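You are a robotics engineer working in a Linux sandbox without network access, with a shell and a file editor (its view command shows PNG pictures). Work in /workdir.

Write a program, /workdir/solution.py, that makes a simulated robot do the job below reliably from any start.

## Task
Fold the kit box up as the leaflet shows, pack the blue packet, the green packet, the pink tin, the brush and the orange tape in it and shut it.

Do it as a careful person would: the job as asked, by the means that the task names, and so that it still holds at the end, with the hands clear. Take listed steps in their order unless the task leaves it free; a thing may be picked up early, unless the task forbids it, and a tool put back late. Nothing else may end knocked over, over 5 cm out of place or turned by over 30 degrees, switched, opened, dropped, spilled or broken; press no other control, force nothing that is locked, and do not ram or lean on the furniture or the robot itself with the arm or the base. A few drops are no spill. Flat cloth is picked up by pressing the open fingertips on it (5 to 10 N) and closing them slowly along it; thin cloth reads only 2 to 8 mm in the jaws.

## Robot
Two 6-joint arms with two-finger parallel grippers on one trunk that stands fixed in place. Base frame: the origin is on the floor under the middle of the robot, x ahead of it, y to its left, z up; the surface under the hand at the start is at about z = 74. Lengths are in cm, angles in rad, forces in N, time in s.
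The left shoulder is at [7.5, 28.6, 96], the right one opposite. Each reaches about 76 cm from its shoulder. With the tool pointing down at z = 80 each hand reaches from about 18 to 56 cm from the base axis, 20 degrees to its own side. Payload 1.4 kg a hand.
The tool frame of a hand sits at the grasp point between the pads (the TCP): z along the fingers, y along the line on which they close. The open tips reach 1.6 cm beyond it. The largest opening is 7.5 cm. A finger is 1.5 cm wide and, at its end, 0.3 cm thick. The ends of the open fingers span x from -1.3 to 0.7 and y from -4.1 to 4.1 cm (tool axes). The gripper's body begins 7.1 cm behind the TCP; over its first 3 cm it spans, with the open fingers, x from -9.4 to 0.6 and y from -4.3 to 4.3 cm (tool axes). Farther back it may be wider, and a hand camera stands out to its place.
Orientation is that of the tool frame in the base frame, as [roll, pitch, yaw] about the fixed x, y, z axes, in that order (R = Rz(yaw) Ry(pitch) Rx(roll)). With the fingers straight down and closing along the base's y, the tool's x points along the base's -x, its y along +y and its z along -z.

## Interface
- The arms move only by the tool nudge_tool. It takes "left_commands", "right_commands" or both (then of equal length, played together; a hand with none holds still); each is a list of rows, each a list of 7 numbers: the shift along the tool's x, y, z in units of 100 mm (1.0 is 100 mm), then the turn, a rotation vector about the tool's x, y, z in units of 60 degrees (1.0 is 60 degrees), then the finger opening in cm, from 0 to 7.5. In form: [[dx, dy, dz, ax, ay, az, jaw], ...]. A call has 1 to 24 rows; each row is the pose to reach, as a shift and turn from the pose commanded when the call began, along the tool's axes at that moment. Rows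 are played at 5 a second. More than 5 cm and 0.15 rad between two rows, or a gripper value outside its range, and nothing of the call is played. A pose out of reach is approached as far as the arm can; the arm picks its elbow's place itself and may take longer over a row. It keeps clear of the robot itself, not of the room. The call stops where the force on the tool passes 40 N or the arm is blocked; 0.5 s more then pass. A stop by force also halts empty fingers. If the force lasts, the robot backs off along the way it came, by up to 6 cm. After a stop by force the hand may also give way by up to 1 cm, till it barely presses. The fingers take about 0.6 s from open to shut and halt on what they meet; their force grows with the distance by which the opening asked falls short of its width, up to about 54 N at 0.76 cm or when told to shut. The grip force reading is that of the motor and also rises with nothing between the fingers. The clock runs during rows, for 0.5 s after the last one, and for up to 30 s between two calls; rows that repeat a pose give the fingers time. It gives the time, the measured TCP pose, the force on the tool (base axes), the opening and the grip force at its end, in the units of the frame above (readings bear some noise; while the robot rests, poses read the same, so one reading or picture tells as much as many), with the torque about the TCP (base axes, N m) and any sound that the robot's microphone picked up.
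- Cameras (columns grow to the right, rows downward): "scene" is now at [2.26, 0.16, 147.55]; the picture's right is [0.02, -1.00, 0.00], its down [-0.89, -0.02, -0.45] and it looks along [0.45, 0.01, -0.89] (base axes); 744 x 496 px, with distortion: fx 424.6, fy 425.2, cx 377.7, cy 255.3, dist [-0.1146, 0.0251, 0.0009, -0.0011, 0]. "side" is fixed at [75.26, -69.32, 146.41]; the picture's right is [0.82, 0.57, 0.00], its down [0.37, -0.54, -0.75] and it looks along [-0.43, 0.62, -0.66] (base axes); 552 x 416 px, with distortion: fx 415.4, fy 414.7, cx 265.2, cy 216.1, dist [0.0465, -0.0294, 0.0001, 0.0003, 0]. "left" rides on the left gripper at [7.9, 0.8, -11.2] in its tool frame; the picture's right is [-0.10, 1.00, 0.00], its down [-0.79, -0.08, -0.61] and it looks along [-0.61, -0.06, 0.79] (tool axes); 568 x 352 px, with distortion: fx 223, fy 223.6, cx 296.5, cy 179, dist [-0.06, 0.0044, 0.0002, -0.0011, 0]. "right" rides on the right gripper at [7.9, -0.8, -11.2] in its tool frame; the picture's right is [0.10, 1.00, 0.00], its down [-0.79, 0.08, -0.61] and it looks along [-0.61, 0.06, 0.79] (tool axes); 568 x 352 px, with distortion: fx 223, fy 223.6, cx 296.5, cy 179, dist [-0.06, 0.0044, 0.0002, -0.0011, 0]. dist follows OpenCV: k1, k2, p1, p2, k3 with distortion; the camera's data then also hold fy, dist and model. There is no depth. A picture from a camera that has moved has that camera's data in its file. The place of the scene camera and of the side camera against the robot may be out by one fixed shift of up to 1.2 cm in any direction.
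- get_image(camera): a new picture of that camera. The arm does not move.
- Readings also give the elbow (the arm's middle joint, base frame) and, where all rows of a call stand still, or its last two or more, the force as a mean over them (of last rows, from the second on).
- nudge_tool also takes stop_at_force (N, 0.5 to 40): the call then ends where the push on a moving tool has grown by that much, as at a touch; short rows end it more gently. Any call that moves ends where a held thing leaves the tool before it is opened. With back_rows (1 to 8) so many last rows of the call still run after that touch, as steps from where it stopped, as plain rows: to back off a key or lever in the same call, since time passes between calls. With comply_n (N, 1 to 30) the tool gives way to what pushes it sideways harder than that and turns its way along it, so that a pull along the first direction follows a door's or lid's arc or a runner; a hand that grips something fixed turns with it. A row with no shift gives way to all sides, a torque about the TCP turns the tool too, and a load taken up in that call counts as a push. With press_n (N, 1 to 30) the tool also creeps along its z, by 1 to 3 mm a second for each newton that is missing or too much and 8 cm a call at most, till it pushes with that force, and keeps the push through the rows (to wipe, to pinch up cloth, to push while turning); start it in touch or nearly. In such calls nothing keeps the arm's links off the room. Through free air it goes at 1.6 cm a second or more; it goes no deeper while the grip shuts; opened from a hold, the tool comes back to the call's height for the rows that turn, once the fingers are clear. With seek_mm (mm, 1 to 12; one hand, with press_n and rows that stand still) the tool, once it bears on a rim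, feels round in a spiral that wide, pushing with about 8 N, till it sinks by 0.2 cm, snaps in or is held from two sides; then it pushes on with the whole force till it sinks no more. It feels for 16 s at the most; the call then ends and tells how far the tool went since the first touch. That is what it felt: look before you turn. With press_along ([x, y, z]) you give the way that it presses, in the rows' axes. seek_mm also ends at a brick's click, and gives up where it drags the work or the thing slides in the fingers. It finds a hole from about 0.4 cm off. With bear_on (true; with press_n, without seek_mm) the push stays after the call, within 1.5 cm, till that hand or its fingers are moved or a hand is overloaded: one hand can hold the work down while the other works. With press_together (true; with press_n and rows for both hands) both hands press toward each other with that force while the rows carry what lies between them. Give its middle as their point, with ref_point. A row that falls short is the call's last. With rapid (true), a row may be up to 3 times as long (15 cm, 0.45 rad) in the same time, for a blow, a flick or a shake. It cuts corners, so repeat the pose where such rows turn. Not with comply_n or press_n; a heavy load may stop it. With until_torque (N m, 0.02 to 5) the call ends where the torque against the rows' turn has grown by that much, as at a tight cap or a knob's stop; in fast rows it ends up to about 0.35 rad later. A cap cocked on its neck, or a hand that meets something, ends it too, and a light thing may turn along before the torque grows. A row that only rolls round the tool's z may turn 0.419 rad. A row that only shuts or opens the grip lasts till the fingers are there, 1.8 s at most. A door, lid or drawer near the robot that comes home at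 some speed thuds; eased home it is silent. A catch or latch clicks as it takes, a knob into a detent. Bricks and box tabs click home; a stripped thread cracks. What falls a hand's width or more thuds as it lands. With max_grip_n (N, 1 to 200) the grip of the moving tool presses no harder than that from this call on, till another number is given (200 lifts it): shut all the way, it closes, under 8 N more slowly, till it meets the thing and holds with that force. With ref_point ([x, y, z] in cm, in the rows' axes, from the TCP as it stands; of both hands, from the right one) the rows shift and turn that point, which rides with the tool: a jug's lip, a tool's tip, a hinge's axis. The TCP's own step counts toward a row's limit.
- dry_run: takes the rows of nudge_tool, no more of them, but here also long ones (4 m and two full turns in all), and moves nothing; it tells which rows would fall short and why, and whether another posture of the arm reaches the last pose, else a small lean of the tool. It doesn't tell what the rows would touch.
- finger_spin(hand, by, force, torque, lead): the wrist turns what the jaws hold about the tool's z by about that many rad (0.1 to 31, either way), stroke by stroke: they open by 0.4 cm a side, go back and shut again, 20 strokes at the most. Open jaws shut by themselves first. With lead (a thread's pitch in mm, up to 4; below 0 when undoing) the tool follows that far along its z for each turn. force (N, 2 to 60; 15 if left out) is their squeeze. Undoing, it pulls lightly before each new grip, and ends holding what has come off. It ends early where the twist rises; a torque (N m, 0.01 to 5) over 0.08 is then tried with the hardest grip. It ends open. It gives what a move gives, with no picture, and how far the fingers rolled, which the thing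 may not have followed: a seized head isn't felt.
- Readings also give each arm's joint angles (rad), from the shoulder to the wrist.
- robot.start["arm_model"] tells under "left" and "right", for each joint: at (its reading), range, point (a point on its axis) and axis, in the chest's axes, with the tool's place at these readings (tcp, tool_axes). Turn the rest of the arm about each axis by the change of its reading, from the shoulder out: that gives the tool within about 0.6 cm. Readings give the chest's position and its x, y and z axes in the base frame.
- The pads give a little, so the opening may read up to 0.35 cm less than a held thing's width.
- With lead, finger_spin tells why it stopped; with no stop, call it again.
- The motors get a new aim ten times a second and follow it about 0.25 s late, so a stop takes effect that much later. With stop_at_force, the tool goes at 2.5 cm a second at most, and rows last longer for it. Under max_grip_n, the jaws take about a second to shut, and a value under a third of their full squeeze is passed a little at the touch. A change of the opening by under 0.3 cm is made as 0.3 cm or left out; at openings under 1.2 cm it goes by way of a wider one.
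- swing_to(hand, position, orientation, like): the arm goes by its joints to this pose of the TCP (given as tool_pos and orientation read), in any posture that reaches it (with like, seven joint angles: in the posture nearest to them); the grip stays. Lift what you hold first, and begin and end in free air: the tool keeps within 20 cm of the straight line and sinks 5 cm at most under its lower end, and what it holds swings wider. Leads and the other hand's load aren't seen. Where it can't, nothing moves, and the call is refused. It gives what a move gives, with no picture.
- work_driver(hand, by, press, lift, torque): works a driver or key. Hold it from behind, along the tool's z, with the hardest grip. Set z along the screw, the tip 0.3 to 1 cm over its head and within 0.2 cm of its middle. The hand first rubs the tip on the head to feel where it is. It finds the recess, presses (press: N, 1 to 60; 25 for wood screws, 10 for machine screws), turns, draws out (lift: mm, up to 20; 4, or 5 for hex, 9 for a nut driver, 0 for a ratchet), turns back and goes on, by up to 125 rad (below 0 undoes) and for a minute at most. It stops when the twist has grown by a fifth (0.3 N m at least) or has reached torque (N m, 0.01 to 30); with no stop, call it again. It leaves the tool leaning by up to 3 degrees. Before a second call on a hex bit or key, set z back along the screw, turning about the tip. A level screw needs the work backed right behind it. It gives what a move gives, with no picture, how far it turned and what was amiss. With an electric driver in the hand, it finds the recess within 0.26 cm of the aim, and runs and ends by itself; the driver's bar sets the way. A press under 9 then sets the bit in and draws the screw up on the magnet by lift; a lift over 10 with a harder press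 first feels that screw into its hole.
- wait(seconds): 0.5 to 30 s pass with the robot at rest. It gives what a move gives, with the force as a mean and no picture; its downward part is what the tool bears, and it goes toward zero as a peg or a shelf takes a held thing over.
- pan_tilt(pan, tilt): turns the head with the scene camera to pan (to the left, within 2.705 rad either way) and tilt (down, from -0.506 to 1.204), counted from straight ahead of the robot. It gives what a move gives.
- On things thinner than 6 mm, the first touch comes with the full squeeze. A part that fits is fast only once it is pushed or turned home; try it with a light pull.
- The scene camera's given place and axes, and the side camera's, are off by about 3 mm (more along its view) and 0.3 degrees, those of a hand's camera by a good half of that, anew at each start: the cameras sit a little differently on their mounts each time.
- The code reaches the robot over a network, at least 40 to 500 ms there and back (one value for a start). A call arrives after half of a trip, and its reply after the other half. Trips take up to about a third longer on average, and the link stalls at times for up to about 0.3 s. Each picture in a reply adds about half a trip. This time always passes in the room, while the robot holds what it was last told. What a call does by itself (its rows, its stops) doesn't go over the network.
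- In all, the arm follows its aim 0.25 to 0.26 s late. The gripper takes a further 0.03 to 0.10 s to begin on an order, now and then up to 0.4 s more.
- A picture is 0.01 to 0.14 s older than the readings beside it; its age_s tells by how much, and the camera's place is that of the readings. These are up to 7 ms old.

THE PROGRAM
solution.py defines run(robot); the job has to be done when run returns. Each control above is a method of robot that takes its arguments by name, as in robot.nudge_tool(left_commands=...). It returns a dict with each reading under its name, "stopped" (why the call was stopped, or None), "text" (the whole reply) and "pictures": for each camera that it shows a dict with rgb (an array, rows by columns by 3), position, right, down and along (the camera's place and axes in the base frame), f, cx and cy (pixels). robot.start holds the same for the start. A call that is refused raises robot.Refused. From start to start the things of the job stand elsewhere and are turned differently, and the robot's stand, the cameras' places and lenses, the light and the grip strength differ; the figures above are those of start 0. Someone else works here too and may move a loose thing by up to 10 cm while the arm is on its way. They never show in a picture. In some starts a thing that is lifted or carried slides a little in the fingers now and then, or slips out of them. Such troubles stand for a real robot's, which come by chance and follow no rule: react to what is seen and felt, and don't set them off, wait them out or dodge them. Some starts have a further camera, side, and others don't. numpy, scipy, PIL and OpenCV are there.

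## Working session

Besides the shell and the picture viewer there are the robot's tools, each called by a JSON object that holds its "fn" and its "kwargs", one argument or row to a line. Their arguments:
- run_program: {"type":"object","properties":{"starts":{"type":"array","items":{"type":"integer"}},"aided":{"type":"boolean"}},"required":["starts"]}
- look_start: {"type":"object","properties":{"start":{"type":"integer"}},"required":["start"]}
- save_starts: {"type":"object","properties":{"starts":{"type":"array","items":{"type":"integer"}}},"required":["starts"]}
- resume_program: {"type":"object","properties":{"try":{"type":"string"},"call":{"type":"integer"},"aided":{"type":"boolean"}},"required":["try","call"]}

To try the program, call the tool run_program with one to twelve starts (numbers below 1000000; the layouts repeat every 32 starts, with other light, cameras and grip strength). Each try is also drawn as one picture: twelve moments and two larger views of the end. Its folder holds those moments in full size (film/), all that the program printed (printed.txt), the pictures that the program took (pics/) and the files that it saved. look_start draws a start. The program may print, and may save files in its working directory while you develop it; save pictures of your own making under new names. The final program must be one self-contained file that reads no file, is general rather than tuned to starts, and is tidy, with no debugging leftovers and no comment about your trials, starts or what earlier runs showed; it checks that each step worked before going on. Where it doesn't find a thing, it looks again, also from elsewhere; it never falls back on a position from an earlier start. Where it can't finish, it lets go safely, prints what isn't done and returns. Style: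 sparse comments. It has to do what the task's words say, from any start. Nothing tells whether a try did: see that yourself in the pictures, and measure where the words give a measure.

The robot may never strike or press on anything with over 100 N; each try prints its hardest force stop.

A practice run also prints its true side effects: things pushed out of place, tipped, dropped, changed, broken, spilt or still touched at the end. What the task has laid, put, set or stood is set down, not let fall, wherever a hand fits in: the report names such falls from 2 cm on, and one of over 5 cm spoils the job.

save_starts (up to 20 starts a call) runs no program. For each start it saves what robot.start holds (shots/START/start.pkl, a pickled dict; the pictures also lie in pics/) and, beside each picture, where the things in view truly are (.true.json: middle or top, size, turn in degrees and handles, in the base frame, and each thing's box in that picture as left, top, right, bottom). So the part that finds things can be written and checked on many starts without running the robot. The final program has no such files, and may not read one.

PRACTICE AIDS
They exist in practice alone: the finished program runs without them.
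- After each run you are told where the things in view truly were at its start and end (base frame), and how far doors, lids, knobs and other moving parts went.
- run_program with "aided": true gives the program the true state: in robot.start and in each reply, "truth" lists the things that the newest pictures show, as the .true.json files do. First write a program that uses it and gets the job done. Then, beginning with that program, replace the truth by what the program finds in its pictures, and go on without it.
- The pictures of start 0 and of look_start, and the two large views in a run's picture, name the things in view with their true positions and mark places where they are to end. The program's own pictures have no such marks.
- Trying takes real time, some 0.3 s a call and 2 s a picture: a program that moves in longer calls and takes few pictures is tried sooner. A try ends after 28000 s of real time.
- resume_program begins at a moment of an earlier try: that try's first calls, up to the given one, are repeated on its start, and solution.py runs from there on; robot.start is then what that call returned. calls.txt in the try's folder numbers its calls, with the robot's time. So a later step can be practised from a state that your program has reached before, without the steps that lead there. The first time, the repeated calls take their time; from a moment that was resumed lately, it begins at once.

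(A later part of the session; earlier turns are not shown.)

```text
start 46: the program ran to its end; ended at 1894 s after 914 calls; force stops 0; side effects: none; picture: runs/122_start46/film.png
truly, at the start (base frame, cm): kit box middle [48.4, -6.0, 74.1], turned 6.0 degrees; blue packet middle [55.9, -34.0, 74.9], turned -132.0 degrees; kit box inside top [48.3, -5.8, 74.3], turned 6.0 degrees; green packet middle [46.2, -47.1, 74.9], turned -34.0 degrees; pink tin middle [68.1, -36.1, 74.8], turned 173.0 degrees; brush middle [43.4, 50.3, 74.9], turned -57.0 degrees; orange tape middle [42.3, 34.6, 74.9], turned 94.0 degrees; kit box left front ear middle [36.9, -19.0, 74.1], turned to -0.0 degrees (shut 90.0, open 0.0); kit box left side middle [35.7, -7.3, 74.1], turned to 0.0 degrees (shut 90.0, open 0.0); kit box wall top middle [49.8, -20.6, 74.1], turned to -0.0 degrees (shut 90.0, open 0.0); kit box inner wall middle [50.1, -23.4, 74.1], turned to -0.0 degrees (shut 90.0, open 0.0); kit box front wall middle [49.5, -17.7, 74.1], turned to -0.0 degrees (shut 90.0, open 0.0); kit box lid flap middle [45.0, 27.5, 74.1], turned to 0.0 degrees (shut 90.0, open 0.0); kit box left lid wing middle [34.4, 16.0, 74.1], turned to 0.0 degrees (shut 90.0, open 0.0); kit box left back ear middle [34.5, 4.3, 74.1], turned to 0.0 degrees (shut 90.0, open 0.0); kit box lid middle [46.1, 16.8, 74.1], turned to 0.0 degrees (shut 90.0, open 0.0)
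truly, at the end (base frame, cm): kit box middle [46.7, 0.7, 74.1], turned 9.0 degrees; blue packet middle [40.3, 3.9, 75.2], turned -80.0 degrees; kit box inside top [46.6, 0.8, 74.3], turned 9.0 degrees; green packet middle [51.1, 2.6, 75.2], turned 78.0 degrees; pink tin middle [50.1, -3.0, 75.1], turned -76.0 degrees; brush middle [45.9, 4.4, 75.2], turned 100.0 degrees; orange tape middle [43.4, -2.8, 75.2], turned -42.0 degrees; kit box left back ear middle [38.0, 8.2, 76.7], turned to 89.7 degrees (shut 90.0, open 0.0); kit box left front ear middle [40.9, -9.2, 76.7], turned to 89.6 degrees (shut 90.0, open 0.0); kit box back wall middle [45.2, 9.8, 76.7], turned to 87.7 degrees (shut 90.0, open 0.0)
truly, parts that move: kit box left front ear turns from 90 (shut) to 0 (open) degrees: -0 at the start, -19.7 to 167.9 on the way, 89.6 at the end; kit box left side turns from 90 (shut) to 0 (open) degrees: 0 at the start, 0 to 146.4 on the way, 89.6 at the end; kit box wall top turns from 90 (shut) to 0 (open) degrees: -0 at the start, -1.5 to 80.8 on the way, 73.9 at the end; kit box inner wall turns from 90 (shut) to 0 (open) degrees: -0 at the start, -0.1 to 122.4 on the way, 105 at the end; kit box front wall turns from 90 (shut) to 0 (open) degrees: -0 at the start, -0.7 to 92.3 on the way, 89.7 at the end; kit box lid flap turns from 90 (shut) to 0 (open) degrees: 0 at the start, 0 to 125.6 on the way, 85.3 at the end; kit box left lid wing turns from 90 (shut) to 0 (open) degrees: 0 at the start, 0 to 172 on the way, 89.8 at the end; kit box left back ear turns from 90 (shut) to 0 (open) degrees: 0 at the start, -19.9 to 167 on the way, 89.7 at the end

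start 55: the program ran to its end; ended at 1559 s after 744 calls; force stops 1, the hardest at 40 N; side effects: wj kit is still touched; picture: runs/122_start55/film.png
truly, at the start (base frame, cm): kit box middle [40.2, -7.6, 74.1], turned 20.0 degrees; blue packet middle [43.5, -41.7, 74.9], turned 97.0 degrees; kit box inside top [40.1, -7.4, 74.3], turned 20.0 degrees; green packet middle [71.5, -21.8, 74.9], turned -70.0 degrees; pink tin middle [51.2, -42.3, 74.8], turned -177.0 degrees; brush middle [32.9, 43.5, 74.9], turned -116.0 degrees; orange tape middle [41.8, 33.3, 74.9], turned -92.0 degrees; kit box left front ear middle [32.4, -23.0, 74.1], turned to -0.0 degrees (shut 90.0, open 0.0); kit box left side middle [28.3, -12.0, 74.1], turned to 0.0 degrees (shut 90.0, open 0.0); kit box front wall middle [44.3, -18.6, 74.1], turned to -0.0 degrees (shut 90.0, open 0.0); kit box wall top middle [45.3, -21.3, 74.1], turned to -0.0 degrees (shut 90.0, open 0.0); kit box inner wall middle [46.2, -23.9, 74.1], turned to -0.0 degrees (shut 90.0, open 0.0); kit box left back ear middle [24.2, -1.1, 74.1], turned to 0.0 degrees (shut 90.0, open 0.0); kit box right front ear middle [56.2, -14.2, 74.1], turned to -0.0 degrees (shut 90.0, open 0.0); kit box lid flap middle [28.4, 24.0, 74.1], turned to 0.0 degrees (shut 90.0, open 0.0); kit box back wall middle [36.1, 3.4, 74.1], turned to -0.0 degrees (shut 90.0, open 0.0)
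truly, at the end (base frame, cm): kit box middle [38.8, -10.6, 74.1], turned 8.0 degrees; blue packet middle [43.5, -41.7, 74.9], turned 97.0 degrees; kit box inside top [38.8, -10.4, 74.3], turned 8.0 degrees; green packet middle [71.5, -21.8, 74.9], turned -70.0 degrees; pink tin middle [51.2, -42.3, 74.8], turned -177.0 degrees; brush middle [32.9, 43.5, 74.9], turned -116.0 degrees; orange tape middle [41.8, 33.3, 74.9], turned -92.0 degrees; kit box back wall middle [37.2, 1.1, 74.2], turned to 0.2 degrees (shut 90.0, open 0.0); kit box left back ear middle [30.0, -2.7, 77.1], turned to 87.9 degrees (shut 90.0, open 0.0); kit box inner wall middle [40.1, -20.6, 80.0], turned to 73.0 degrees (shut 90.0, open 0.0); kit box wall top middle [40.4, -22.8, 78.5], turned to 28.6 degrees (shut 90.0, open 0.0); kit box right back ear middle [45.0, -0.5, 76.9], turned to 82.7 degrees (shut 90.0, open 0.0); kit box left front ear middle [32.4, -20.4, 77.1], turned to 88.7 degrees (shut 90.0, open 0.0); kit box front wall middle [40.2, -21.2, 76.2], turned to 51.9 degrees (shut 90.0, open 0.0); kit box left side middle [28.4, -11.9, 76.7], turned to 82.2 degrees (shut 90.0, open 0.0); kit box right side middle [49.0, -9.2, 76.7], turned to 86.0 degrees (shut 90.0, open 0.0)
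truly, parts that move: kit box left front ear turns from 90 (shut) to 0 (open) degrees: -0 at the start, -45.8 to 167.6 on the way, 88.7 at the end; kit box left side turns from 90 (shut) to 0 (open) degrees: 0 at the start, 0 to 152.7 on the way, 82.2 at the end; kit box front wall turns from 90 (shut) to 0 (open) degrees: -0 at the start, -3.2 to 92.1 on the way, 51.9 at the end; kit box wall top turns from 90 (shut) to 0 (open) degrees: -0 at the start, -4.9 to 60.8 on the way, 28.6 at the end; kit box inner wall turns from 90 (shut) to 0 (open) degrees: -0 at the start, -0.4 to 122.9 on the way, 73 at the end; kit box left back ear turns from 90 (shut) to 0 (open) degrees: 0 at the start, -45.7 to 168.8 on the way, 87.9 at the end; kit box right front ear turns from 90 (shut) to 0 (open) degrees: -0 at the start, -36 to 159 on the way, 86.7 at the end; kit box lid flap turns from 90 (shut) to 0 (open) degrees: 0 at the start, 0 to 0.4 on the way, 0.3 at the end

start 34: the program ran to its end; ended at 1529 s after 769 calls; force stops 0; side effects: none; picture: runs/122_start34/film.png
truly, at the start (base frame, cm): kit box middle [47.6, -2.0, 74.1], turned -12.0 degrees; blue packet middle [62.6, -43.4, 74.9], turned -2.0 degrees; kit box inside top [47.6, -1.8, 74.3], turned -12.0 degrees; green packet middle [55.2, -33.0, 74.9], turned -62.0 degrees; pink tin middle [64.6, -27.5, 74.8], turned 5.0 degrees; brush middle [47.6, 49.9, 74.9], turned 17.0 degrees; orange tape middle [41.3, 35.8, 74.9], turned 69.0 degrees; kit box left back ear middle [37.6, 12.1, 74.1], turned to 0.0 degrees (shut 90.0, open 0.0); kit box left side middle [35.2, 0.7, 74.1], turned to 0.0 degrees (shut 90.0, open 0.0); kit box left lid wing middle [41.1, 23.2, 74.1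], turned to 0.0 degrees (shut 90.0, open 0.0); kit box back wall middle [50.1, 9.5, 74.1], turned to -0.0 degrees (shut 90.0, open 0.0); kit box lid middle [52.4, 20.4, 74.1], turned to 0.0 degrees (shut 90.0, open 0.0); kit box left front ear middle [32.7, -10.8, 74.1], turned to -0.0 degrees (shut 90.0, open 0.0); kit box front wall middle [45.1, -13.4, 74.1], turned to -0.0 degrees (shut 90.0, open 0.0); kit box lid flap middle [54.7, 30.9, 74.1], turned to 0.0 degrees (shut 90.0, open 0.0); kit box right back ear middle [62.5, 6.8, 74.1], turned to 0.0 degrees (shut 90.0, open 0.0)
truly, at the end (base frame, cm): kit box middle [44.7, -3.8, 74.1], turned 8.0 degrees; blue packet middle [38.4, -0.7, 75.2], turned 99.0 degrees; kit box inside top [44.7, -3.7, 74.3], turned 8.0 degrees; green packet middle [48.6, 1.2, 75.2], turned 99.0 degrees; pink tin middle [48.0, -5.9, 75.1], turned 106.0 degrees; brush middle [43.8, -0.7, 75.2], turned -83.0 degrees; orange tape middle [40.8, -7.0, 75.2], turned 48.0 degrees; kit box left front ear middle [38.7, -13.6, 76.7], turned to 89.6 degrees (shut 90.0, open 0.0); kit box wall top middle [45.9, -12.6, 79.3], turned to 77.5 degrees (shut 90.0, open 0.0); kit box front wall middle [45.9, -12.9, 76.7], turned to 89.6 degrees (shut 90.0, open 0.0); kit box inner wall middle [45.9, -12.2, 76.9], turned to 101.5 degrees (shut 90.0, open 0.0); kit box lid flap middle [45.8, -11.8, 76.5], turned to 85.3 degrees (shut 90.0, open 0.0); kit box left side middle [34.6, -5.2, 76.7], turned to 89.6 degrees (shut 90.0, open 0.0); kit box left lid wing middle [35.0, -4.7, 76.9], turned to 89.8 degrees (shut 90.0, open 0.0)
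truly, parts that move: kit box left back ear turns from 90 (shut) to 0 (open) degrees: 0 at the start, -19.9 to 168.3 on the way, 89.9 at the end; kit box left side turns from 90 (shut) to 0 (open) degrees: 0 at the start, 0 to 146.4 on the way, 89.6 at the end; kit box left lid wing turns from 90 (shut) to 0 (open) degrees: 0 at the start, 0 to 172 on the way, 89.8 at the end; kit box back wall turns from 90 (shut) to 0 (open) degrees: -0 at the start, -1 to 90.5 on the way, 87.7 at the end; kit box lid turns from 90 (shut) to 0 (open) degrees: 0 at the start, -1.8 to 94.5 on the way, 94.5 at the end; kit box left front ear turns from 90 (shut) to 0 (open) degrees: -0 at the start, -19.8 to 168 on the way, 89.6 at the end; kit box front wall turns from 90 (shut) to 0 (open) degrees: -0 at the start, -1.3 to 92.4 on the way, 89.6 at the end; kit box lid flap turns from 90 (shut) to 0 (open) degrees: 0 at the start, 0 to 127.6 on the way, 85.3 at the end

start 49: the program ran to its end; ended at 1666 s after 786 calls; force stops 0; side effects: none; picture: runs/122_start49/film.png
truly, at the start (base frame, cm): kit box middle [41.0, 7.5, 74.1], turned 22.0 degrees; blue packet middle [28.0, -30.4, 74.9], turned 32.0 degrees; kit box inside top [41.0, 7.7, 74.3], turned 22.0 degrees; green packet middle [37.3, -18.5, 74.9], turned -154.0 degrees; pink tin middle [41.5, -31.1, 74.8], turned -142.0 degrees; brush middle [24.2, 55.7, 74.9], turned -95.0 degrees; orange tape middle [47.5, 43.1, 74.9], turned -149.0 degrees; kit box left front ear middle [33.8, -8.2, 74.1], turned to -0.0 degrees (shut 90.0, open 0.0); kit box left side middle [29.3, 2.7, 74.1], turned to 0.0 degrees (shut 90.0, open 0.0); kit box left back ear middle [24.8, 13.5, 74.1], turned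 to 0.0 degrees (shut 90.0, open 0.0); kit box back wall middle [36.6, 18.4, 74.1], turned to -0.0 degrees (shut 90.0, open 0.0); kit box front wall middle [45.5, -3.3, 74.1], turned to -0.0 degrees (shut 90.0, open 0.0); kit box left lid wing middle [21.3, 24.5, 74.1], turned to 0.0 degrees (shut 90.0, open 0.0); kit box wall top middle [46.6, -6.0, 74.1], turned to -0.0 degrees (shut 90.0, open 0.0); kit box lid middle [32.3, 28.7, 74.1], turned to 0.0 degrees (shut 90.0, open 0.0); kit box inner wall middle [47.7, -8.6, 74.1], turned to -0.0 degrees (shut 90.0, open 0.0)
truly, at the end (base frame, cm): kit box middle [40.8, 1.4, 74.1], turned 8.0 degrees; blue packet middle [34.5, 4.7, 75.2], turned 99.0 degrees; kit box inside top [40.8, 1.6, 74.3], turned 8.0 degrees; green packet middle [45.0, 5.5, 75.2], turned -82.0 degrees; pink tin middle [44.2, -1.3, 75.1], turned -37.0 degrees; brush middle [39.6, 4.8, 75.2], turned 97.0 degrees; orange tape middle [36.6, -2.2, 75.2], turned 109.0 degrees; kit box left back ear middle [32.4, 9.2, 76.7], turned to 89.4 degrees (shut 90.0, open 0.0); kit box left front ear middle [34.8, -8.3, 76.7], turned to 89.6 degrees (shut 90.0, open 0.0); kit box back wall middle [39.5, 10.6, 76.7], turned to 87.5 degrees (shut 90.0, open 0.0); kit box wall top middle [42.0, -7.3, 79.3], turned to 81.4 degrees (shut 90.0, open 0.0); kit box front wall middle [42.0, -7.7, 76.7], turned to 89.5 degrees (shut 90.0, open 0.0); kit box inner wall middle [41.9, -7.0, 76.8], turned to 97.7 degrees (shut 90.0, open 0.0)
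truly, parts that move: kit box left front ear turns from 90 (shut) to 0 (open) degrees: -0 at the start, -55.9 to 168.6 on the way, 89.6 at the end; kit box left side turns from 90 (shut) to 0 (open) degrees: 0 at the start, 0 to 155.5 on the way, 89.6 at the end; kit box left back ear turns from 90 (shut) to 0 (open) degrees: 0 at the start, -55.8 to 167.2 on the way, 89.4 at the end; kit box back wall turns from 90 (shut) to 0 (open) degrees: -0 at the start, -2.3 to 90.5 on the way, 87.5 at the end; kit box front wall turns from 90 (shut) to 0 (open) degrees: -0 at the start, -1 to 90.7 on the way, 89.5 at the end; kit box left lid wing turns from 90 (shut) to 0 (open) degrees: 0 at the start, 0 to 172 on the way, 90.1 at the end; kit box wall top turns from 90 (shut) to 0 (open) degrees: -0 at the start, -1.7 to 85 on the way, 81.4 at the end; kit box lid turns from 90 (shut) to 0 (open) degrees: 0 at the start, -0.2 to 94.5 on the way, 91.9 at the end

start 40: the program ran to its end; ended at 1423 s after 667 calls; force stops 4, the hardest at 40 N; side effects: wj kit is still touched; picture: runs/122_start40/film.png
truly, at the start (base frame, cm): kit box middle [44.3, -9.2, 74.1], turned 20.0 degrees; blue packet middle [31.4, -37.7, 74.9], turned -107.0 degrees; kit box inside top [44.2, -9.0, 74.3], turned 20.0 degrees; green packet middle [59.4, -39.3, 74.9], turned 100.0 degrees; pink tin middle [49.1, -48.6, 74.8], turned -84.0 degrees; brush middle [54.1, 38.2, 74.9], turned -88.0 degrees; orange tape middle [54.1, 52.1, 74.9], turned 40.0 degrees; kit box left side middle [32.4, -13.6, 74.1], turned to 0.0 degrees (shut 90.0, open 0.0); kit box left front ear middle [36.5, -24.6, 74.1], turned to -0.0 degrees (shut 90.0, open 0.0); kit box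 left back ear middle [28.3, -2.6, 74.1], turned to 0.0 degrees (shut 90.0, open 0.0); kit box front wall middle [48.4, -20.2, 74.1], turned to -0.0 degrees (shut 90.0, open 0.0); kit box wall top middle [49.4, -22.9, 74.1], turned to -0.0 degrees (shut 90.0, open 0.0); kit box back wall middle [40.2, 1.8, 74.1], turned to -0.0 degrees (shut 90.0, open 0.0); kit box lid flap middle [32.6, 22.4, 74.1], turned to 0.0 degrees (shut 90.0, open 0.0); kit box inner wall middle [50.4, -25.5, 74.1], turned to -0.0 degrees (shut 90.0, open 0.0); kit box left lid wing middle [25.2, 8.6, 74.1], turned to 0.0 degrees (shut 90.0, open 0.0)
truly, at the end (base frame, cm): kit box middle [33.0, -5.4, 74.1], turned 2.0 degrees; blue packet middle [31.4, -37.7, 74.9], turned -107.0 degrees; kit box inside top [33.0, -5.3, 74.3], turned 2.0 degrees; green packet middle [59.4, -39.3, 74.9], turned 100.0 degrees; pink tin middle [49.1, -48.6, 74.8], turned -84.0 degrees; brush middle [54.1, 38.2, 74.9], turned -88.0 degrees; orange tape middle [54.1, 52.1, 74.9], turned 40.0 degrees; kit box back wall middle [32.6, 6.3, 74.2], turned to 0.2 degrees (shut 90.0, open 0.0); kit box left back ear middle [25.0, 3.4, 77.0], turned to 84.2 degrees (shut 90.0, open 0.0); kit box inner wall middle [33.4, -15.5, 79.8], turned to 79.0 degrees (shut 90.0, open 0.0); kit box wall top middle [33.5, -17.7, 78.6], turned to 26.7 degrees (shut 90.0, open 0.0); kit box right back ear middle [40.1, 3.8, 76.9], turned to 86.6 degrees (shut 90.0, open 0.0); kit box left front ear middle [25.8, -14.7, 77.0], turned to 87.9 degrees (shut 90.0, open 0.0); kit box front wall middle [33.5, -16.1, 76.2], turned to 52.7 degrees (shut 90.0, open 0.0); kit box left side middle [22.6, -5.9, 76.7], turned to 82.8 degrees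 (shut 90.0, open 0.0); kit box right side middle [43.3, -5.0, 76.7], turned to 86.3 degrees (shut 90.0, open 0.0)
truly, parts that move: kit box left side turns from 90 (shut) to 0 (open) degrees: 0 at the start, 0 to 153.7 on the way, 82.8 at the end; kit box left front ear turns from 90 (shut) to 0 (open) degrees: -0 at the start, -49 to 168.4 on the way, 87.9 at the end; kit box left back ear turns from 90 (shut) to 0 (open) degrees: 0 at the start, -49 to 159.4 on the way, 84.2 at the end; kit box front wall turns from 90 (shut) to 0 (open) degrees: -0 at the start, -0.7 to 92.2 on the way, 52.7 at the end; kit box wall top turns from 90 (shut) to 0 (open) degrees: -0 at the start, -2.5 to 70.1 on the way, 26.7 at the end; kit box back wall turns from 90 (shut) to 0 (open) degrees: -0 at the start, -4 to 4.9 on the way, 0.2 at the end; kit box lid flap turns from 90 (shut) to 0 (open) degrees: 0 at the start, 0 to 0.4 on the way, 0.4 at the end; kit box inner wall turns from 90 (shut) to 0 (open) degrees: -0 at the start, -0.3 to 142.3 on the way, 79 at the end
```

```bash
cd /workdir; cat /tmp/lg.sh; for s in 45 53 55 40; do echo "=== $s"; /tmp/lg.sh 122_start$s 190 | tail -32; done
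```

```text
#!/bin/bash
grep -v '^    [0-9]* stopped' runs/$1/log.txt | sed -e 's/ (the readings are from after the stop); the commanded pose is now the measured one//; s/; the commanded pose is now the measured one//; s/the force on the tool passed its limit at//; s/  */ /g; s/\[ /[/g; s/\. / /g' | cut -c1-${2:-170}
=== 45
606 1304s pinch l m0.1 wing+ [42.] [4.6 17.2 3.5 14.7] | [35 -3 8.] w+ 23/21
 rise -0.40 [-0.2 0 -0.1] [0 0.2 -1 ]
622 1331s roll l m0.3 wing+ [151.] 0.18 | [36 -3 9.] w+ 81/79
634 1357s slide r m6.4 [35.9 -3 0.2] [39.9 -3 -0.1] | [40 -3 -8.] 
 644 left hand out of reach, approached as far as the arm can: row 1 (row 1: the arm can't take that pose from this posture; short by 0.0 cm and 0.052 rad)
folding the wing-: the left arm fell short
650 1398s review None | [40 -3 -7.] w- 12/15
663 1432s pinch l m0.6 wing- [37.] [4.3 17.6 3.8 17.3] | [40 -3 -7.] be+ 80/84 w- 31/26
 rise -0.03 [0.1 0 -0.1] [-2 -0.4 3.3]
678 1457s roll l m1.4 wing- [130.] 0.2 | [39 -3 -8.] w- 70/68
691 1491s pinch l m0.6 flap [37.] [4.8 17.4 3.9 16.5] | [39 -2 -8.] fla 15/17 w+ 77/79 w- 79/67
 rise -0.39 [-0.2 -0.1 -0.1] [0.3 0.4 0.5]
707 1517s roll l m4.7 flap [118.] 0.18 | [39 -3 -6.] fla 56/60 w- 71/67
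checkpoint flaps call 708
721 1543s flatten l m1.8 wing+ | [39 -3 -6.] w+ 74/73
729 1555s flatten l m1.5 wing+ | [39 -3 -6.] 
737 1568s flatten l m1.6 wing+ | [39 -3 -6.] fla 52/59
745 1580s flatten l m1.7 wing+ | [39 -3 -6.] 
Traceback (most recent call last):
 File "solution.py", line 2305, in run
 try: f()
 ~^^
 File "solution.py", line 1909, in wings
 self.crease(name)
 ~~~~~~~~~~~^^^^^^
 File "solution.py", line 1879, in crease
 self.persist('creasing the ' + name, lambda: name in self.pressed and self.box.angle[name] > 82, step, 4, family(name))
 ~~~~~~~~~~~~^^^^^^^^^^^^^^^^^^^^^^^^^^^^^^^^^^^^^^^^^^^^^^^^^^^^^^^^^^^^^^^^^^^^^^^^^^^^^^^^^^^^^^^^^^^^^^^^^^^^^^^^^^^
 File "solution.py", line 1735, in persist
 raise Trouble(what + ' is not done')
<run_path>.Trouble: creasing the wing+ is not done

=== 53
608 rock 4.56 f56 t26.2 s114.0
609 rock 4.56 f55 t26.3 s114.5
610 rock 4.56 f56 t26.4 s114.6
611 rock 4.56 f55 t26.7 s115.1
612 rock 4.56 f55 t26.8 s115.2
613 rock 4.56 f55 t27.2 s115.6
614 rock 4.56 f55 t27.2 s115.6
619 1309s tucked r m2.7 False | [35 -1 11.] fe- 91/89
625 tuck [-2.3 -8.9 0.4] 4.58 55.7 f64 t18.4 s107.2
626 rock 4.58 f59 t23.4 s112.7
627 rock 4.58 f59 t23.5 s113.0
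628 rock 4.58 f59 t23.7 s113.2
629 rock 4.58 f58 t24.0 s113.6
630 rock 4.58 f59 t24.0 s113.5
631 rock 4.58 f58 t24.2 s113.8
632 rock 4.58 f58 t24.3 s113.9
637 1346s tucked r m2.7 False | [36 -1 11.] [-0.3 0.2 0.2] 
rolling the front wall over: the right arm stopped in row 7 (right hand): 40 N
654 1379s review None | [36 -0 11.] [-0.4 0.2 0 ] top 67/23 inn 102/94 fe+ 82/90
664 tuck [-3.3 -8.5 5.2] 0.0 40.3 f91 t57.3 s125.0
669 1407s tucked r m2.9 False | [36 -1 11.] [-0.3 0.1 0.2] fro 49/52 top 54/30 inn 103/102 s- 90/86
Traceback (most recent call last):
 File "solution.py", line 2305, in run
 try: f()
 ~^^
 File "solution.py", line 1868, in fold_front
 self.persist('rolling the front wall over', lambda: self.clicked, step, 14, family('front'))
 ~~~~~~~~~~~~^^^^^^^^^^^^^^^^^^^^^^^^^^^^^^^^^^^^^^^^^^^^^^^^^^^^^^^^^^^^^^^^^^^^^^^^^^^^^^^^
 File "solution.py", line 1735, in persist
 raise Trouble(what + ' is not done')
<run_path>.Trouble: rolling the front wall over is not done

=== 55
702 rock 4.56 f63 t22.0 s110.3
703 rock 4.56 f63 t22.1 s110.4
708 1483s tucked r m0.9 False | [39 -10 8.] fro 43/52 top 66/27 inn 147/100 fe- 98/89
714 tuck [-2.9 -9 0.5] 4.46 48.9 f67 t17.6 s98.3
715 rock 4.44 f59 t26.7 s108.0
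716 rock 4.44 f58 t27.0 s108.3
717 rock 4.44 f58 t27.1 s108.4
718 rock 4.44 f58 t27.6 s108.7
719 rock 4.44 f58 t27.5 s108.5
720 rock 4.44 f58 t27.7 s108.6
721 rock 4.46 f58 t28.0 s109.0
726 1521s tucked r m1.2 False | [39 -11 7.] fro 48/52 top 54/28 inn 102/101
732 tuck [-2.7 -9 0.5] 4.54 49.5 f65 t18.9 s102.2
733 rock 4.54 f59 t26.5 s110.4
734 rock 4.54 f57 t28.0 s111.8
735 rock 4.54 f57 t28.0 s111.8
736 rock 4.51 f58 t27.9 s111.5
737 rock 4.51 f58 t28.1 s111.6
738 rock 4.51 f57 t28.2 s111.6
739 rock 4.51 f57 t28.3 s111.7
744 1559s tucked r m1.3 False | [39 -11 7.] 
Traceback (most recent call last):
 File "solution.py", line 2305, in run
 try: f()
 ~^^
 File "solution.py", line 1868, in fold_front
 self.persist('rolling the front wall over', lambda: self.clicked, step, 14, family('front'))
 ~~~~~~~~~~~~^^^^^^^^^^^^^^^^^^^^^^^^^^^^^^^^^^^^^^^^^^^^^^^^^^^^^^^^^^^^^^^^^^^^^^^^^^^^^^^^
 File "solution.py", line 1735, in persist
 raise Trouble(what + ' is not done')
<run_path>.Trouble: rolling the front wall over is not done

=== 40
593 up 1.68 f85 t28.1 s125.7
599 stroke 0.64 [-3.9 -8.5 4.7] 27.25 f90 t28.4 s155.3
600 up 1.68 f85 t29.4 s125.2
602 stroke 0.96 [-4.2 -8.6 4.5] 27.54 f89 t27.5 s144.7
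603 up 1.68 f84 t28.6 s125.0
613 1306s tucked r m2.8 False | [33 -5 3.] 
619 tuck [-3.3 -7.9 4.8] 1.84 50.4 f91 t2.4 s107.1
620 rock 0.72 f90 t18.3 s147.9
621 stroke 0.64 [-3.6 -8.5 4.8] 27.32 f90 t26.8 s155.1
622 up 1.64 f85 t27.2 s125.9
628 stroke 0.64 [-3.7 -8.5 4.8] 27.44 f90 t26.8 s155.3
629 up 1.68 f85 t28.3 s125.5
639 1361s tucked r m2.8 False | [33 -5 2.] 
645 tuck [-3.3 -8.4 4.8] 0.88 51.4 f90 t13.3 s137.3
646 stroke 0.72 [-3.6 -8.4 4.7] 27.55 f90 t21.1 s149.2
647 up 1.68 f85 t25.6 s124.6
649 stroke 0.96 [-3.8 -8.6 4.7] 27.29 f89 t26.6 s144.2
650 up 1.6 f85 t27.8 s126.8
656 stroke 0.8 [-4.2 -8.6 2.7] 26.97 f90 t58.6 s179.4
657 up 1.64 f90 t46.1 s162.1
667 1422s tucked r m2.8 False | [33 -5 2.] top 51/27 inn 108/106
Traceback (most recent call last):
 File "solution.py", line 2305, in run
 try: f()
 ~^^
 File "solution.py", line 1868, in fold_front
 self.persist('rolling the front wall over', lambda: self.clicked, step, 14, family('front'))
 ~~~~~~~~~~~~^^^^^^^^^^^^^^^^^^^^^^^^^^^^^^^^^^^^^^^^^^^^^^^^^^^^^^^^^^^^^^^^^^^^^^^^^^^^^^^^
 File "solution.py", line 1735, in persist
 raise Trouble(what + ' is not done')
<run_path>.Trouble: rolling the front wall over is not done
```

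```bash
cd /workdir; for s in 53 55 40; do echo "=== $s"; /tmp/lg.sh 122_start$s 190 | sed -n '/checkpoint ears/,$p' | grep -v ' rock ' | head -36; done
```

```text
=== 53
checkpoint ears call 357
369 790s slide r m5.4 [42.2 -4.5 0.4] [40.2 -4.5 0.1] | [40 -4 4.] [-0.5 0.3 0.2] s- 94/86
387 830s raise r m0.3 | [40 -4 5.] fro 42/45 top 42/-0 inn 54/50 s- 86~86
393 tuck [-3.2 -8.8 0.8] 0.84 53.8 f91 t57.0 s179.3
394 stroke 0.84 [-0.7 -9 0.5] 17.8 f90 t59.0 s179.4
395 up 1.51 f90 t58.5 s171.8
401 stroke 0.84 [-2.1 -9.3 1.5] 22.95 f90 t59.5 s179.5
402 up 1.66 f90 t60.2 s169.0
412 881s tucked r m1.9 False | [43 -4 8.] [-0.1 0.3 1.2] fro 49/52 top 54/34 inn 105/104 fe+ 99/89 fe- 89/88
424 907s slide r m6.2 [42.5 -4.4 0.1] [38.5 -4.4 0 ] | [38 -4 0.] top 41/34
436 tuck [-3.1 -8.5 4.7] 0.69 55.9 f90 t39.4 s157.7
437 stroke 0.61 [-3.2 -8.5 5 ] 26.71 f90 t39.8 s163.9
438 up 1.64 f84 t41.6 s125.4
 441 right hand out of reach, approached as far as the arm can: row 1 (row 1: the arm can't take that pose from this posture; short by 0.0 cm and 0.052 rad)
rolling the front wall over: the right arm fell short
 444 right hand out of reach, approached as far as the arm can: row 1 (row 1: joint 4 at its end (1 is at the shoulder); short by 0.6 cm and 0.017 rad)
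454 972s review None | [38 -4 -0.] top 56/34
464 tuck [-2.5 -9 0.4] 4.58 54.8 f62 t20.2 s108.7
476 1018s tucked r m2.4 False | [38 -4 0.] fe+ 95/90
rolling the front wall over: the right arm stopped in row 7 (right hand): 40 N
493 1052s review None | [38 -4 -0.] [-0.3 0.2 0.9] fro 43/50 top 62/25 inn 102/96
503 tuck [-3.2 -8.5 5.1] 0.0 42.8 f91 t59.9 s126.0
508 1081s tucked r m2.6 False | [38 -4 0.] fro 50/52 top 54/33 inn 104/103 fe+ 90/90 be+ 87/82
514 tuck [-2.9 -7.5 1.3] 4.2 54.2 f78 t-0.4 s120.2
526 1117s tucked r m2.5 False | [38 -4 -0.] [-0.4 0.1 0.8] fro 46/52 top 57/14 inn 89/84 s- 92/86
rolling the front wall over: the right arm stopped in row 8 (right hand): 40 N
543 1150s review None | [38 -3 -1.] [-0.3 0.2 0.3] fro 40/51 top 66/6 inn 87/76 fe+ 89~87 s- 85/86
554 1171s slide r m1.7 [38.1 -3.4 -0 ] [34.1 -0.4 -0 ] | [34 -0 -1.] [-0.3 0.2 0.9] be+ 83/82 fe- 95/87
566 tuck [-3.3 -8.9 0.6] 0.82 56.3 f90 t57.8 s179.4
567 stroke 0.84 [-2 -9.5 1.1] 20.06 f90 t59.4 s179.5
rolling the front wall over: the right arm stopped in row 1 (left hand): 40 N
579 1226s review None | [35 -0 10.] [-0.3 0.2 0.1] fro 45/52 top 66/31 inn 108/102
589 tuck [-2.4 -8.9 0.4] 4.58 55.4 f63 t20.3 s106.3
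601 1272s tucked r m2.9 False | [35 -0 11.] [-0.3 0.1 0.6] top 58/30 fe+ 86/90
607 tuck [-2.5 -9 0.5] 4.58 55.9 f63 t19.5 s105.6
619 1309s tucked r m2.7 False | [35 -1 11.] fe- 91/89
=== 55
checkpoint ears call 383
 rise -0.34 [-0.1 0 -0.2] [-0.1 -0.6 1.4]
407 834s raise r m0.3 | [40 -10 5.] fro 43/46 top 40/1 inn 49/48
413 tuck [-3.2 -8.8 1.4] 1.08 15.5 f90 t52.9 s175.8
415 stroke 0.84 [-2.2 -9.2 1.3] 22.36 f90 t59.6 s179.5
416 up 1.66 f90 t58.9 s169.0
422 stroke 0.82 [-2.8 -9.3 2 ] 25.71 f90 t59.3 s179.5
423 up 1.63 f90 t59.5 s167.9
433 890s tucked r m3.4 False | [41 -10 7.] fro 49/52 top 53/34 inn 105/105 fe+ 89~90
439 tuck [-3.6 -8.8 0.6] 0.86 49.9 f90 t58.3 s179.3
440 stroke 0.84 [-0.2 -9.2 0 ] 15.98 f90 t59.7 s179.5
441 up 1.54 f90 t59.7 s172.5
447 stroke 0.82 [-2.1 -9.7 1.3] 22.33 f90 t59.1 s179.4
448 up 1.63 f90 t59.6 s169.4
458 941s tucked r m2.2 False | [44 -10 10.] 
470 968s slide r m6.2 [43.5 -10.1 0.2] [39.5 -10.1 0 ] | [40 -10 2.] top 46/34 fe+ 87/87
481 tuck [-4.2 -8.8 0.5] 4.8 50.1 f65 t19.4 s109.3
493 1021s tucked r m3.1 False | [40 -10 2.] top 53/25 inn 99/97
499 tuck [-3.8 -8.8 0.6] 4.75 49.6 f65 t17.6 s106.7
511 1059s tucked r m2.9 False | [40 -10 2.] 
517 tuck [-3.4 -8.7 0.6] 4.56 48.4 f67 t16.1 s106.1
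529 1097s tucked r m3.0 False | [40 -10 1.] fro 44/52 top 64/24 inn 105/96 fe- 97/86
535 tuck [-3.7 -8.9 0.4] 0.84 49.6 f90 t59.3 s179.5
536 stroke 0.84 [-1.3 -10 0.6] 18.51 f90 t60.1 s179.5
537 up 1.7 f90 t58.1 s170.1
543 stroke 0.84 [-2.1 -10.2 1.6] 23.84 f90 t59.8 s179.5
544 up 1.61 f89 t59.5 s168.7
554 1148s tucked r m3.2 False | [42 -11 7.] fro 48/52 top 57/33 inn 108/106 fe+ 88/90
560 tuck [-3.6 -8.8 0.5] 0.96 49.9 f90 t58.7 s179.0
561 stroke 0.84 [-1.4 -9.7 0.8] 19.46 f90 t59.9 s179.5
562 up 1.63 f90 t60.7 s170.9
568 stroke 0.84 [-2.6 -10.1 1.8] 25.07 f90 t59.7 s179.5
569 up 1.51 f90 t59.8 s169.8
579 1198s tucked r m1.7 False | [43 -12 13.] s+ 87/87
591 1226s slide r m5.7 [43.5 -11.8 0.2] [39.5 -8.8 0.1] | [40 -9 5.] top 46/34 fe+ 85/87
602 tuck [-4.2 -8.8 0.5] 4.8 50.1 f66 t18.0 s112.3
=== 40
checkpoint ears call 334
 rise -0.66 [-0.2 0.1 -0.1] [0.2 -0.3 0.5]
359 779s raise r m0.3 | [37 -5 14.] fro 42/46 top 40/0 inn 50/46 fe+ 86/118
365 tuck [-3.3 -8.6 1.3] 1.12 14.0 f90 t51.5 s174.8
367 stroke 0.84 [-2.5 -9.1 1.2] 22.51 f90 t59.3 s179.5
368 up 1.64 f90 t58.6 s168.9
374 stroke 0.8 [-3.2 -9.1 2 ] 26.26 f90 t59.2 s179.4
375 up 1.6 f90 t58.9 s167.5
377 stroke 0.88 [-3.1 -9.1 1.5] 24.77 f90 t66.2 s179.9
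378 up 1.56 f90 t69.9 s177.9
380 stroke 0.96 [-2.9 -9.1 1.5] 24.34 f90 t69.7 s178.1
381 up 1.6 f90 t69.8 s178.0
383 stroke 0.96 [-2.9 -9.1 1.6] 24.62 f90 t69.5 s178.5
384 up 1.56 f90 t69.7 s178.5
394 852s tucked r m3.3 False | [38 -5 16.] fro 49/52 top 52/40 inn 111/111 fe+ 86~90 s- 85/88
400 tuck [-3 -8.8 4.4] 3.24 50.5 f75 t11.8 s116.8
406 877s tucked r m1.5 False | [38 -5 16.] top 58/26 inn 101/97
412 tuck [-3.2 -9.1 4.5] 2.52 51.2 f75 t11.6 s120.2
414 stroke 0.8 [-3.5 -8.5 4.8] 26.31 f91 t3.7 s128.8
rolling the front wall over: the right arm stopped in row 1 (right hand): 40 N
426 919s review None | [37 -5 14.] fro 36/51 top 75/22 inn 111/96 fe+ 83/85 s- 75/83
436 tuck [-3.3 -8.6 5.1] 0.0 39.5 f91 t44.6 s104.4
441 950s tucked r m2.8 False | [38 -5 14.] fro 46/52 top 52/22 inn 99/96 s- 83/83 fe- 98/89
447 tuck [-3.1 -8.3 5.1] 0.0 39.4 f92 t44.2 s98.1
452 972s tucked r m2.7 False | [38 -5 14.] 
rolling the front wall over: the right arm stopped in row 10 (right hand): 40 N
469 1006s review None | [37 -4 12.] fro 36/52 top 74/19 inn 115/98 s- 75/83
rolling the front wall over: the right arm stopped in row 8 (right hand): 40 N
490 1050s review None | [37 -4 12.] top 77/14 inn 108/92
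501 1070s slide r m1.8 [37.3 -4.3 0.2] [33.3 -4.3 0.1] | [33 -5 4.] fro 36/47 top 73/20 inn 106/98 fe+ 87/85 s- 85/82 fe- 94/89
512 tuck [-3.4 -8 4.8] 1.84 50.8 f91 t0.1 s107.4
514 stroke 0.64 [-3.7 -8.6 4.8] 27.44 f90 t27.5 s155.7
515 up 1.68 f85 t28.3 s125.7
521 stroke 0.64 [-3.7 -8.6 4.8] 27.32 f90 t28.3 s156.8
522 up 1.68 f84 t29.4 s125.9
532 1137s tucked r m3.1 False | [33 -5 4.] fro 48/53 top 51/21
```

```bash
cd /workdir; for s in 45 61 41 63 48 39 46 34 49; do echo "=== $s"; /tmp/lg.sh 122_start$s 150 | sed -n '/checkpoint ears/,/checkpoint front/p' | head -22; done
```

```text
=== 45
checkpoint ears call 300
 rise -0.41 [0.2 0 -0.1] [-0.6 -0.7 0.8]
324 694s raise r m0.3 | [39 -2 5.] fro 42/46 top 41/-0 inn 51/48 s+ 80~86
330 tuck [-3.3 -7.9 2.5] 2.44 48.9 f89 t33.4 s148.1
331 rock 0.8 f91 t56.8 s179.3
332 stroke 0.8 [-3.9 -8.7 2.6] 26.74 f90 t58.4 s179.3
333 up 1.6 f90 t50.4 s165.0
335 stroke 0.92 [-4.1 -8.7 2 ] 24.86 f90 t59.4 s178.7
336 up 1.64 f90 t55.5 s170.4
338 stroke 0.88 [-4.2 -8.8 2 ] 24.88 f90 t60.2 s179.5
339 up 1.6 f90 t56.4 s171.0
341 stroke 0.86 [-4.1 -8.7 2 ] 24.86 f90 t60.2 s179.5
342 up 1.58 f90 t55.1 s168.3
348 stroke 0.8 [-4.7 -8.8 2.4] 25.92 f90 t58.9 s179.5
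349 up 1.62 f90 t54.4 s166.6
351 stroke 0.88 [-4.9 -8.8 2.1] 25.75 f90 t60.8 s179.6
352 up 1.58 f90 t56.8 s170.5
354 stroke 0.88 [-4.9 -8.8 2 ] 25.4 f90 t60.6 s179.5
355 up 1.58 f90 t56.2 s169.8
357 stroke 0.88 [-5 -8.8 2 ] 25.51 f90 t60.4 s179.5
358 up 1.6 f90 t55.5 s168.5
rolling the front wall over: the right arm stopped in row 9 (right hand): the held thing left the tool
=== 61
checkpoint ears call 429
 rise 0.57 [0.2 0 -0.1] [-0.6 -0.3 0.3]
451 959s raise r m0.3 | [42 -5 2.] [-0.3 0.4 0.8] fro 43/45 top 43/-0 inn 56/59
457 tuck [-3.1 -8 3.4] 3.11 46.2 f90 t24.1 s138.9
458 rock 0.85 f91 t55.0 s178.4
459 stroke 0.85 [-1.8 -8.4 3.5] 21.48 f90 t59.2 s179.4
460 up 1.66 f90 t61.8 s169.0
 462 heard: click, click
462 stroke 0.93 [0.1 -7.8 2 ] 18.35 f90 t81.6 s180.5
463 up 1.59 f90 t86.1 s179.1
468 995s tucked r m1.1 True | [42 -5 2.] [-0.2 0.4 1.1] fro 89/89 top 86/87 inn 176/179 s+ 89~82 fe+ 86/90 s- 88/89 fe- 86/90
checkpoint front call 470
=== 41
checkpoint ears call 351
 rise -0.85 [-0.2 0.1 -0.1] [-0 0 -0.4]
376 829s raise r m0.3 | [39 -3 9.] [-0.4 -0.2 0.2] fro 42/47 top 40/0 inn 49/44 s- 79/80
382 tuck [-3.4 -7.6 2.6] 3.3 55.1 f90 t19.1 s132.0
383 rock 0.92 f91 t50.4 s175.2
384 stroke 0.81 [-4.1 -8.8 2.6] 26.63 f90 t58.3 s179.3
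385 up 1.68 f89 t53.7 s164.6
391 stroke 0.81 [-4.5 -8.8 2.2] 26.85 f90 t58.7 s179.4
392 up 1.61 f90 t56.5 s167.7
402 886s tucked r m1.5 False | [39 -3 9.] [-0.4 -0.3 0.4] fro 45/51 top 55/32 inn 108/104 s+ 86~84 fe+ 80/89 s- 83/87
408 tuck [-3.9 -8.9 0.9] 0.85 59.9 f90 t59.8 s179.5
409 stroke 0.85 [-0.8 -9.2 -0.2] 16.2 f90 t60.2 s179.6
410 up 1.47 f90 t59.3 s173.1
412 stroke 0.97 [0.4 -9.3 0.3] 20.23 f90 t77.9 s180.4
 413 heard: click, click
413 up 1.59 f90 t79.6 s179.1
418 920s tucked r m1.4 True | [43 -2 16.] [-0.4 -0.3 0.3] fro 89/90 top 90/79 inn 184/179 s- 89/89
checkpoint front call 420
=== 63
checkpoint ears call 401
 rise 0.05 [0.1 0 -0 ] [0 -0.3 0.3]
424 958s raise r m0.3 | [39 -7 14.] fro 43/46 top 41/0 inn 52/52
430 tuck [-3.3 -8.8 1.3] 0.81 60.1 f91 t56.3 s179.3
431 stroke 0.81 [-1.5 -9.1 1.6] 20.65 f90 t58.9 s179.4
432 up 1.64 f90 t59.0 s170.3
 434 heard: click, click
434 stroke 0.9 [-1.6 -9.2 2.3] 24.8 f90 t83.2 s180.5
435 up 1.58 f90 t83.7 s179.2
440 993s tucked r m2.5 True | [40 -7 17.] fro 91/90 top 87/84 inn 177/179 fe+ 88/90 s- 89/89
checkpoint front call 442
=== 48
checkpoint ears call 442
455 1043s slide r m6.5 [44.3 -6.6 -0 ] [42.3 -3.6 -0 ] | [42 -4 -3.] [0.9 -0.4 -0.4] inn 17/23
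 rise -0.27 [0.2 -0.1 -0.1] [-0.5 0.2 0.1]
479 1098s raise r m0.3 | [42 -4 -4.] [1.1 -0.3 -0.6] fro 44/46 top 41/-0 inn 51/52
485 tuck [-3.4 -8.7 1.3] 0.82 58.3 f91 t55.9 s179.2
486 stroke 0.82 [-2.4 -9.1 1.7] 21.66 f90 t59.0 s179.5
487 up 1.61 f90 t58.9 s169.7
489 stroke 0.93 [-2.5 -9.2 2 ] 23.93 f90 t76.1 s180.3
 490 heard: click, click
490 up 1.63 f90 t80.6 s179.1
495 1133s tucked r m1.7 True | [44 -4 -1.] [1.1 -0.4 -0.8] fro 90/90 top 86/81 inn 177/179 fe+ 87/90 s- 87/89
checkpoint front call 497
=== 39
checkpoint ears call 325
344 688s raise r m0.3 | [41 -3 -1.] [-0.5 0.5 1 ] fro 43/45 top 40/2 inn 51/52
350 tuck [-3.1 -8.3 2.1] 1.93 47.6 f90 t44.1 s161.4
351 rock 0.83 f91 t57.6 s179.4
352 stroke 0.83 [-3.1 -8.6 2.8] 24.5 f90 t59.3 s179.4
353 up 1.62 f90 t61.5 s174.9
355 stroke 0.88 [-3.1 -8.6 2.9] 25.07 f90 t64.1 s179.7
356 up 1.57 f90 t69.6 s178.3
358 stroke 0.88 [-3.3 -8.7 2.8] 25.49 f90 t70.2 s180.0
 359 heard: click, click
359 up 1.57 f90 t82.0 s179.2
364 726s tucked r m1.9 True | [41 -3 -1.] [-0.4 0.6 0.3] fro 89/90 top 86/82 inn 176/179 s+ 88~85 fe+ 87/90 s- 89/89
checkpoint front call 366
=== 46
checkpoint ears call 370
382 798s slide r m6.5 [42.2 -3.1 0.1] [40.2 -3.1 0.1] | [40 -3 2.] [-1.2 0.3 0.4] 
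 rise -0.09 [-0.1 0.1 -0 ] [-0.3 -0.3 0.2]
405 847s raise r m0.3 | [41 -3 3.] [-1.2 0.3 0.7] fro 43/46 top 41/-0 inn 52/52 fe+ 81/106
411 tuck [-3.4 -8.1 2.2] 2.33 41.6 f90 t38.6 s154.5
412 rock 0.82 f91 t56.9 s179.3
413 stroke 0.82 [-3.5 -8.7 2.4] 25.12 f90 t58.9 s179.5
414 up 1.6 f90 t59.0 s173.0
416 stroke 0.89 [-3.6 -8.7 2.2] 25.22 f90 t60.9 s179.5
417 up 1.57 f90 t69.4 s178.2
419 stroke 0.89 [-3.4 -8.7 2.1] 24.57 f90 t70.9 s180.1
 420 heard: click, click
420 up 1.59 f90 t80.8 s179.1
425 887s tucked r m1.6 True | [41 -3 3.] [-1.2 0.3 0.1] fro 90/90 top 90/80 inn 187/179 s+ 89~85 fe+ 87/90 s- 90~88
checkpoint front call 427
=== 34
checkpoint ears call 387
 rise -0.08 [0.1 -0 -0 ] [-0.6 -0.6 0.6]
410 810s raise r m0.3 | [38 -6 -1.] [-0.6 -0.1 -0.9] fro 43/46 top 42/-0 inn 54/52 s+ 78~86
416 tuck [-3.2 -7.9 3.5] 2.78 38.9 f90 t19.4 s134.1
417 rock 1.39 f90 t39.7 s161.3
418 rock 0.83 f91 t55.5 s178.5
419 stroke 0.83 [-3.5 -8.6 3.7] 26.73 f90 t59.0 s179.4
420 up 1.42 f90 t48.4 s164.0
422 stroke 0.91 [-3.9 -8.7 2.6] 26.0 f90 t60.1 s179.4
423 up 1.6 f90 t54.6 s168.8
425 stroke 0.9 [-4 -8.7 2.5] 25.89 f90 t59.9 s179.3
426 up 1.58 f90 t55.7 s170.3
428 stroke 0.9 [-4 -8.7 2.5] 25.65 f90 t60.0 s179.4
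429 up 1.58 f90 t55.9 s170.1
435 stroke 0.82 [-4.4 -8.7 2.6] 25.63 f90 t59.2 s179.5
436 up 1.62 f90 t62.9 s174.5
438 stroke 0.9 [-4.6 -8.8 2.5] 26.02 f90 t65.1 s179.8
439 up 1.58 f90 t68.8 s178.2
441 stroke 0.88 [-4.5 -8.8 2.3] 25.03 f90 t70.2 s180.1
 442 heard: click, click
442 up 1.57 f90 t81.5 s179.1
447 884s tucked r m4.2 True | [38 -6 -1.] [-0.6 -0.1 -0.8] fro 89/90 top 85/82 inn 175/179 s+ 88~86 fe+ 86/90 s- 90/89
=== 49
checkpoint ears call 391
403 874s slide l m5.6 [35.6 3.6 0.6] [33.6 3.6 0.3] | [34 3 16.] [0.2 -0.3 -0.6] 
rolling the front wall over: no postures for both hands
408 885s review None | [33 3 16.] top 5~0 inn 8/16
419 907s slide l m5.1 [33.4 3.4 0.3] [35.4 3.4 0.1] | [35 4 9.] [0 -0.5 -0.1] 
 rise -0.04 [0 -0.1 -0.1] [-0.1 0.1 0.2]
440 950s raise r m0.1 | [35 4 9.] fro 44/45 top 41/-0 inn 52/54
446 tuck [-3.3 -8.8 1.1] 0.84 50.1 f91 t57.0 s179.3
447 stroke 0.84 [-2 -9.3 1.7] 20.85 f90 t59.4 s179.5
448 up 1.62 f90 t59.2 s170.1
454 stroke 0.84 [-2.6 -9.3 2.3] 23.95 f90 t60.0 s179.5
455 up 1.62 f90 t61.7 s169.4
 457 heard: click, click
457 stroke 0.9 [-2.6 -9.3 2.1] 24.35 f90 t81.0 s180.4
458 up 1.59 f90 t84.3 s179.1
463 998s tucked r m2.3 True | [37 4 12.] [0.1 -0.4 -0.6] fro 90/90 top 87/85 inn 178/179 s+ 89~86 fe+ 87/90 s- 90/89
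checkpoint front call 465
```

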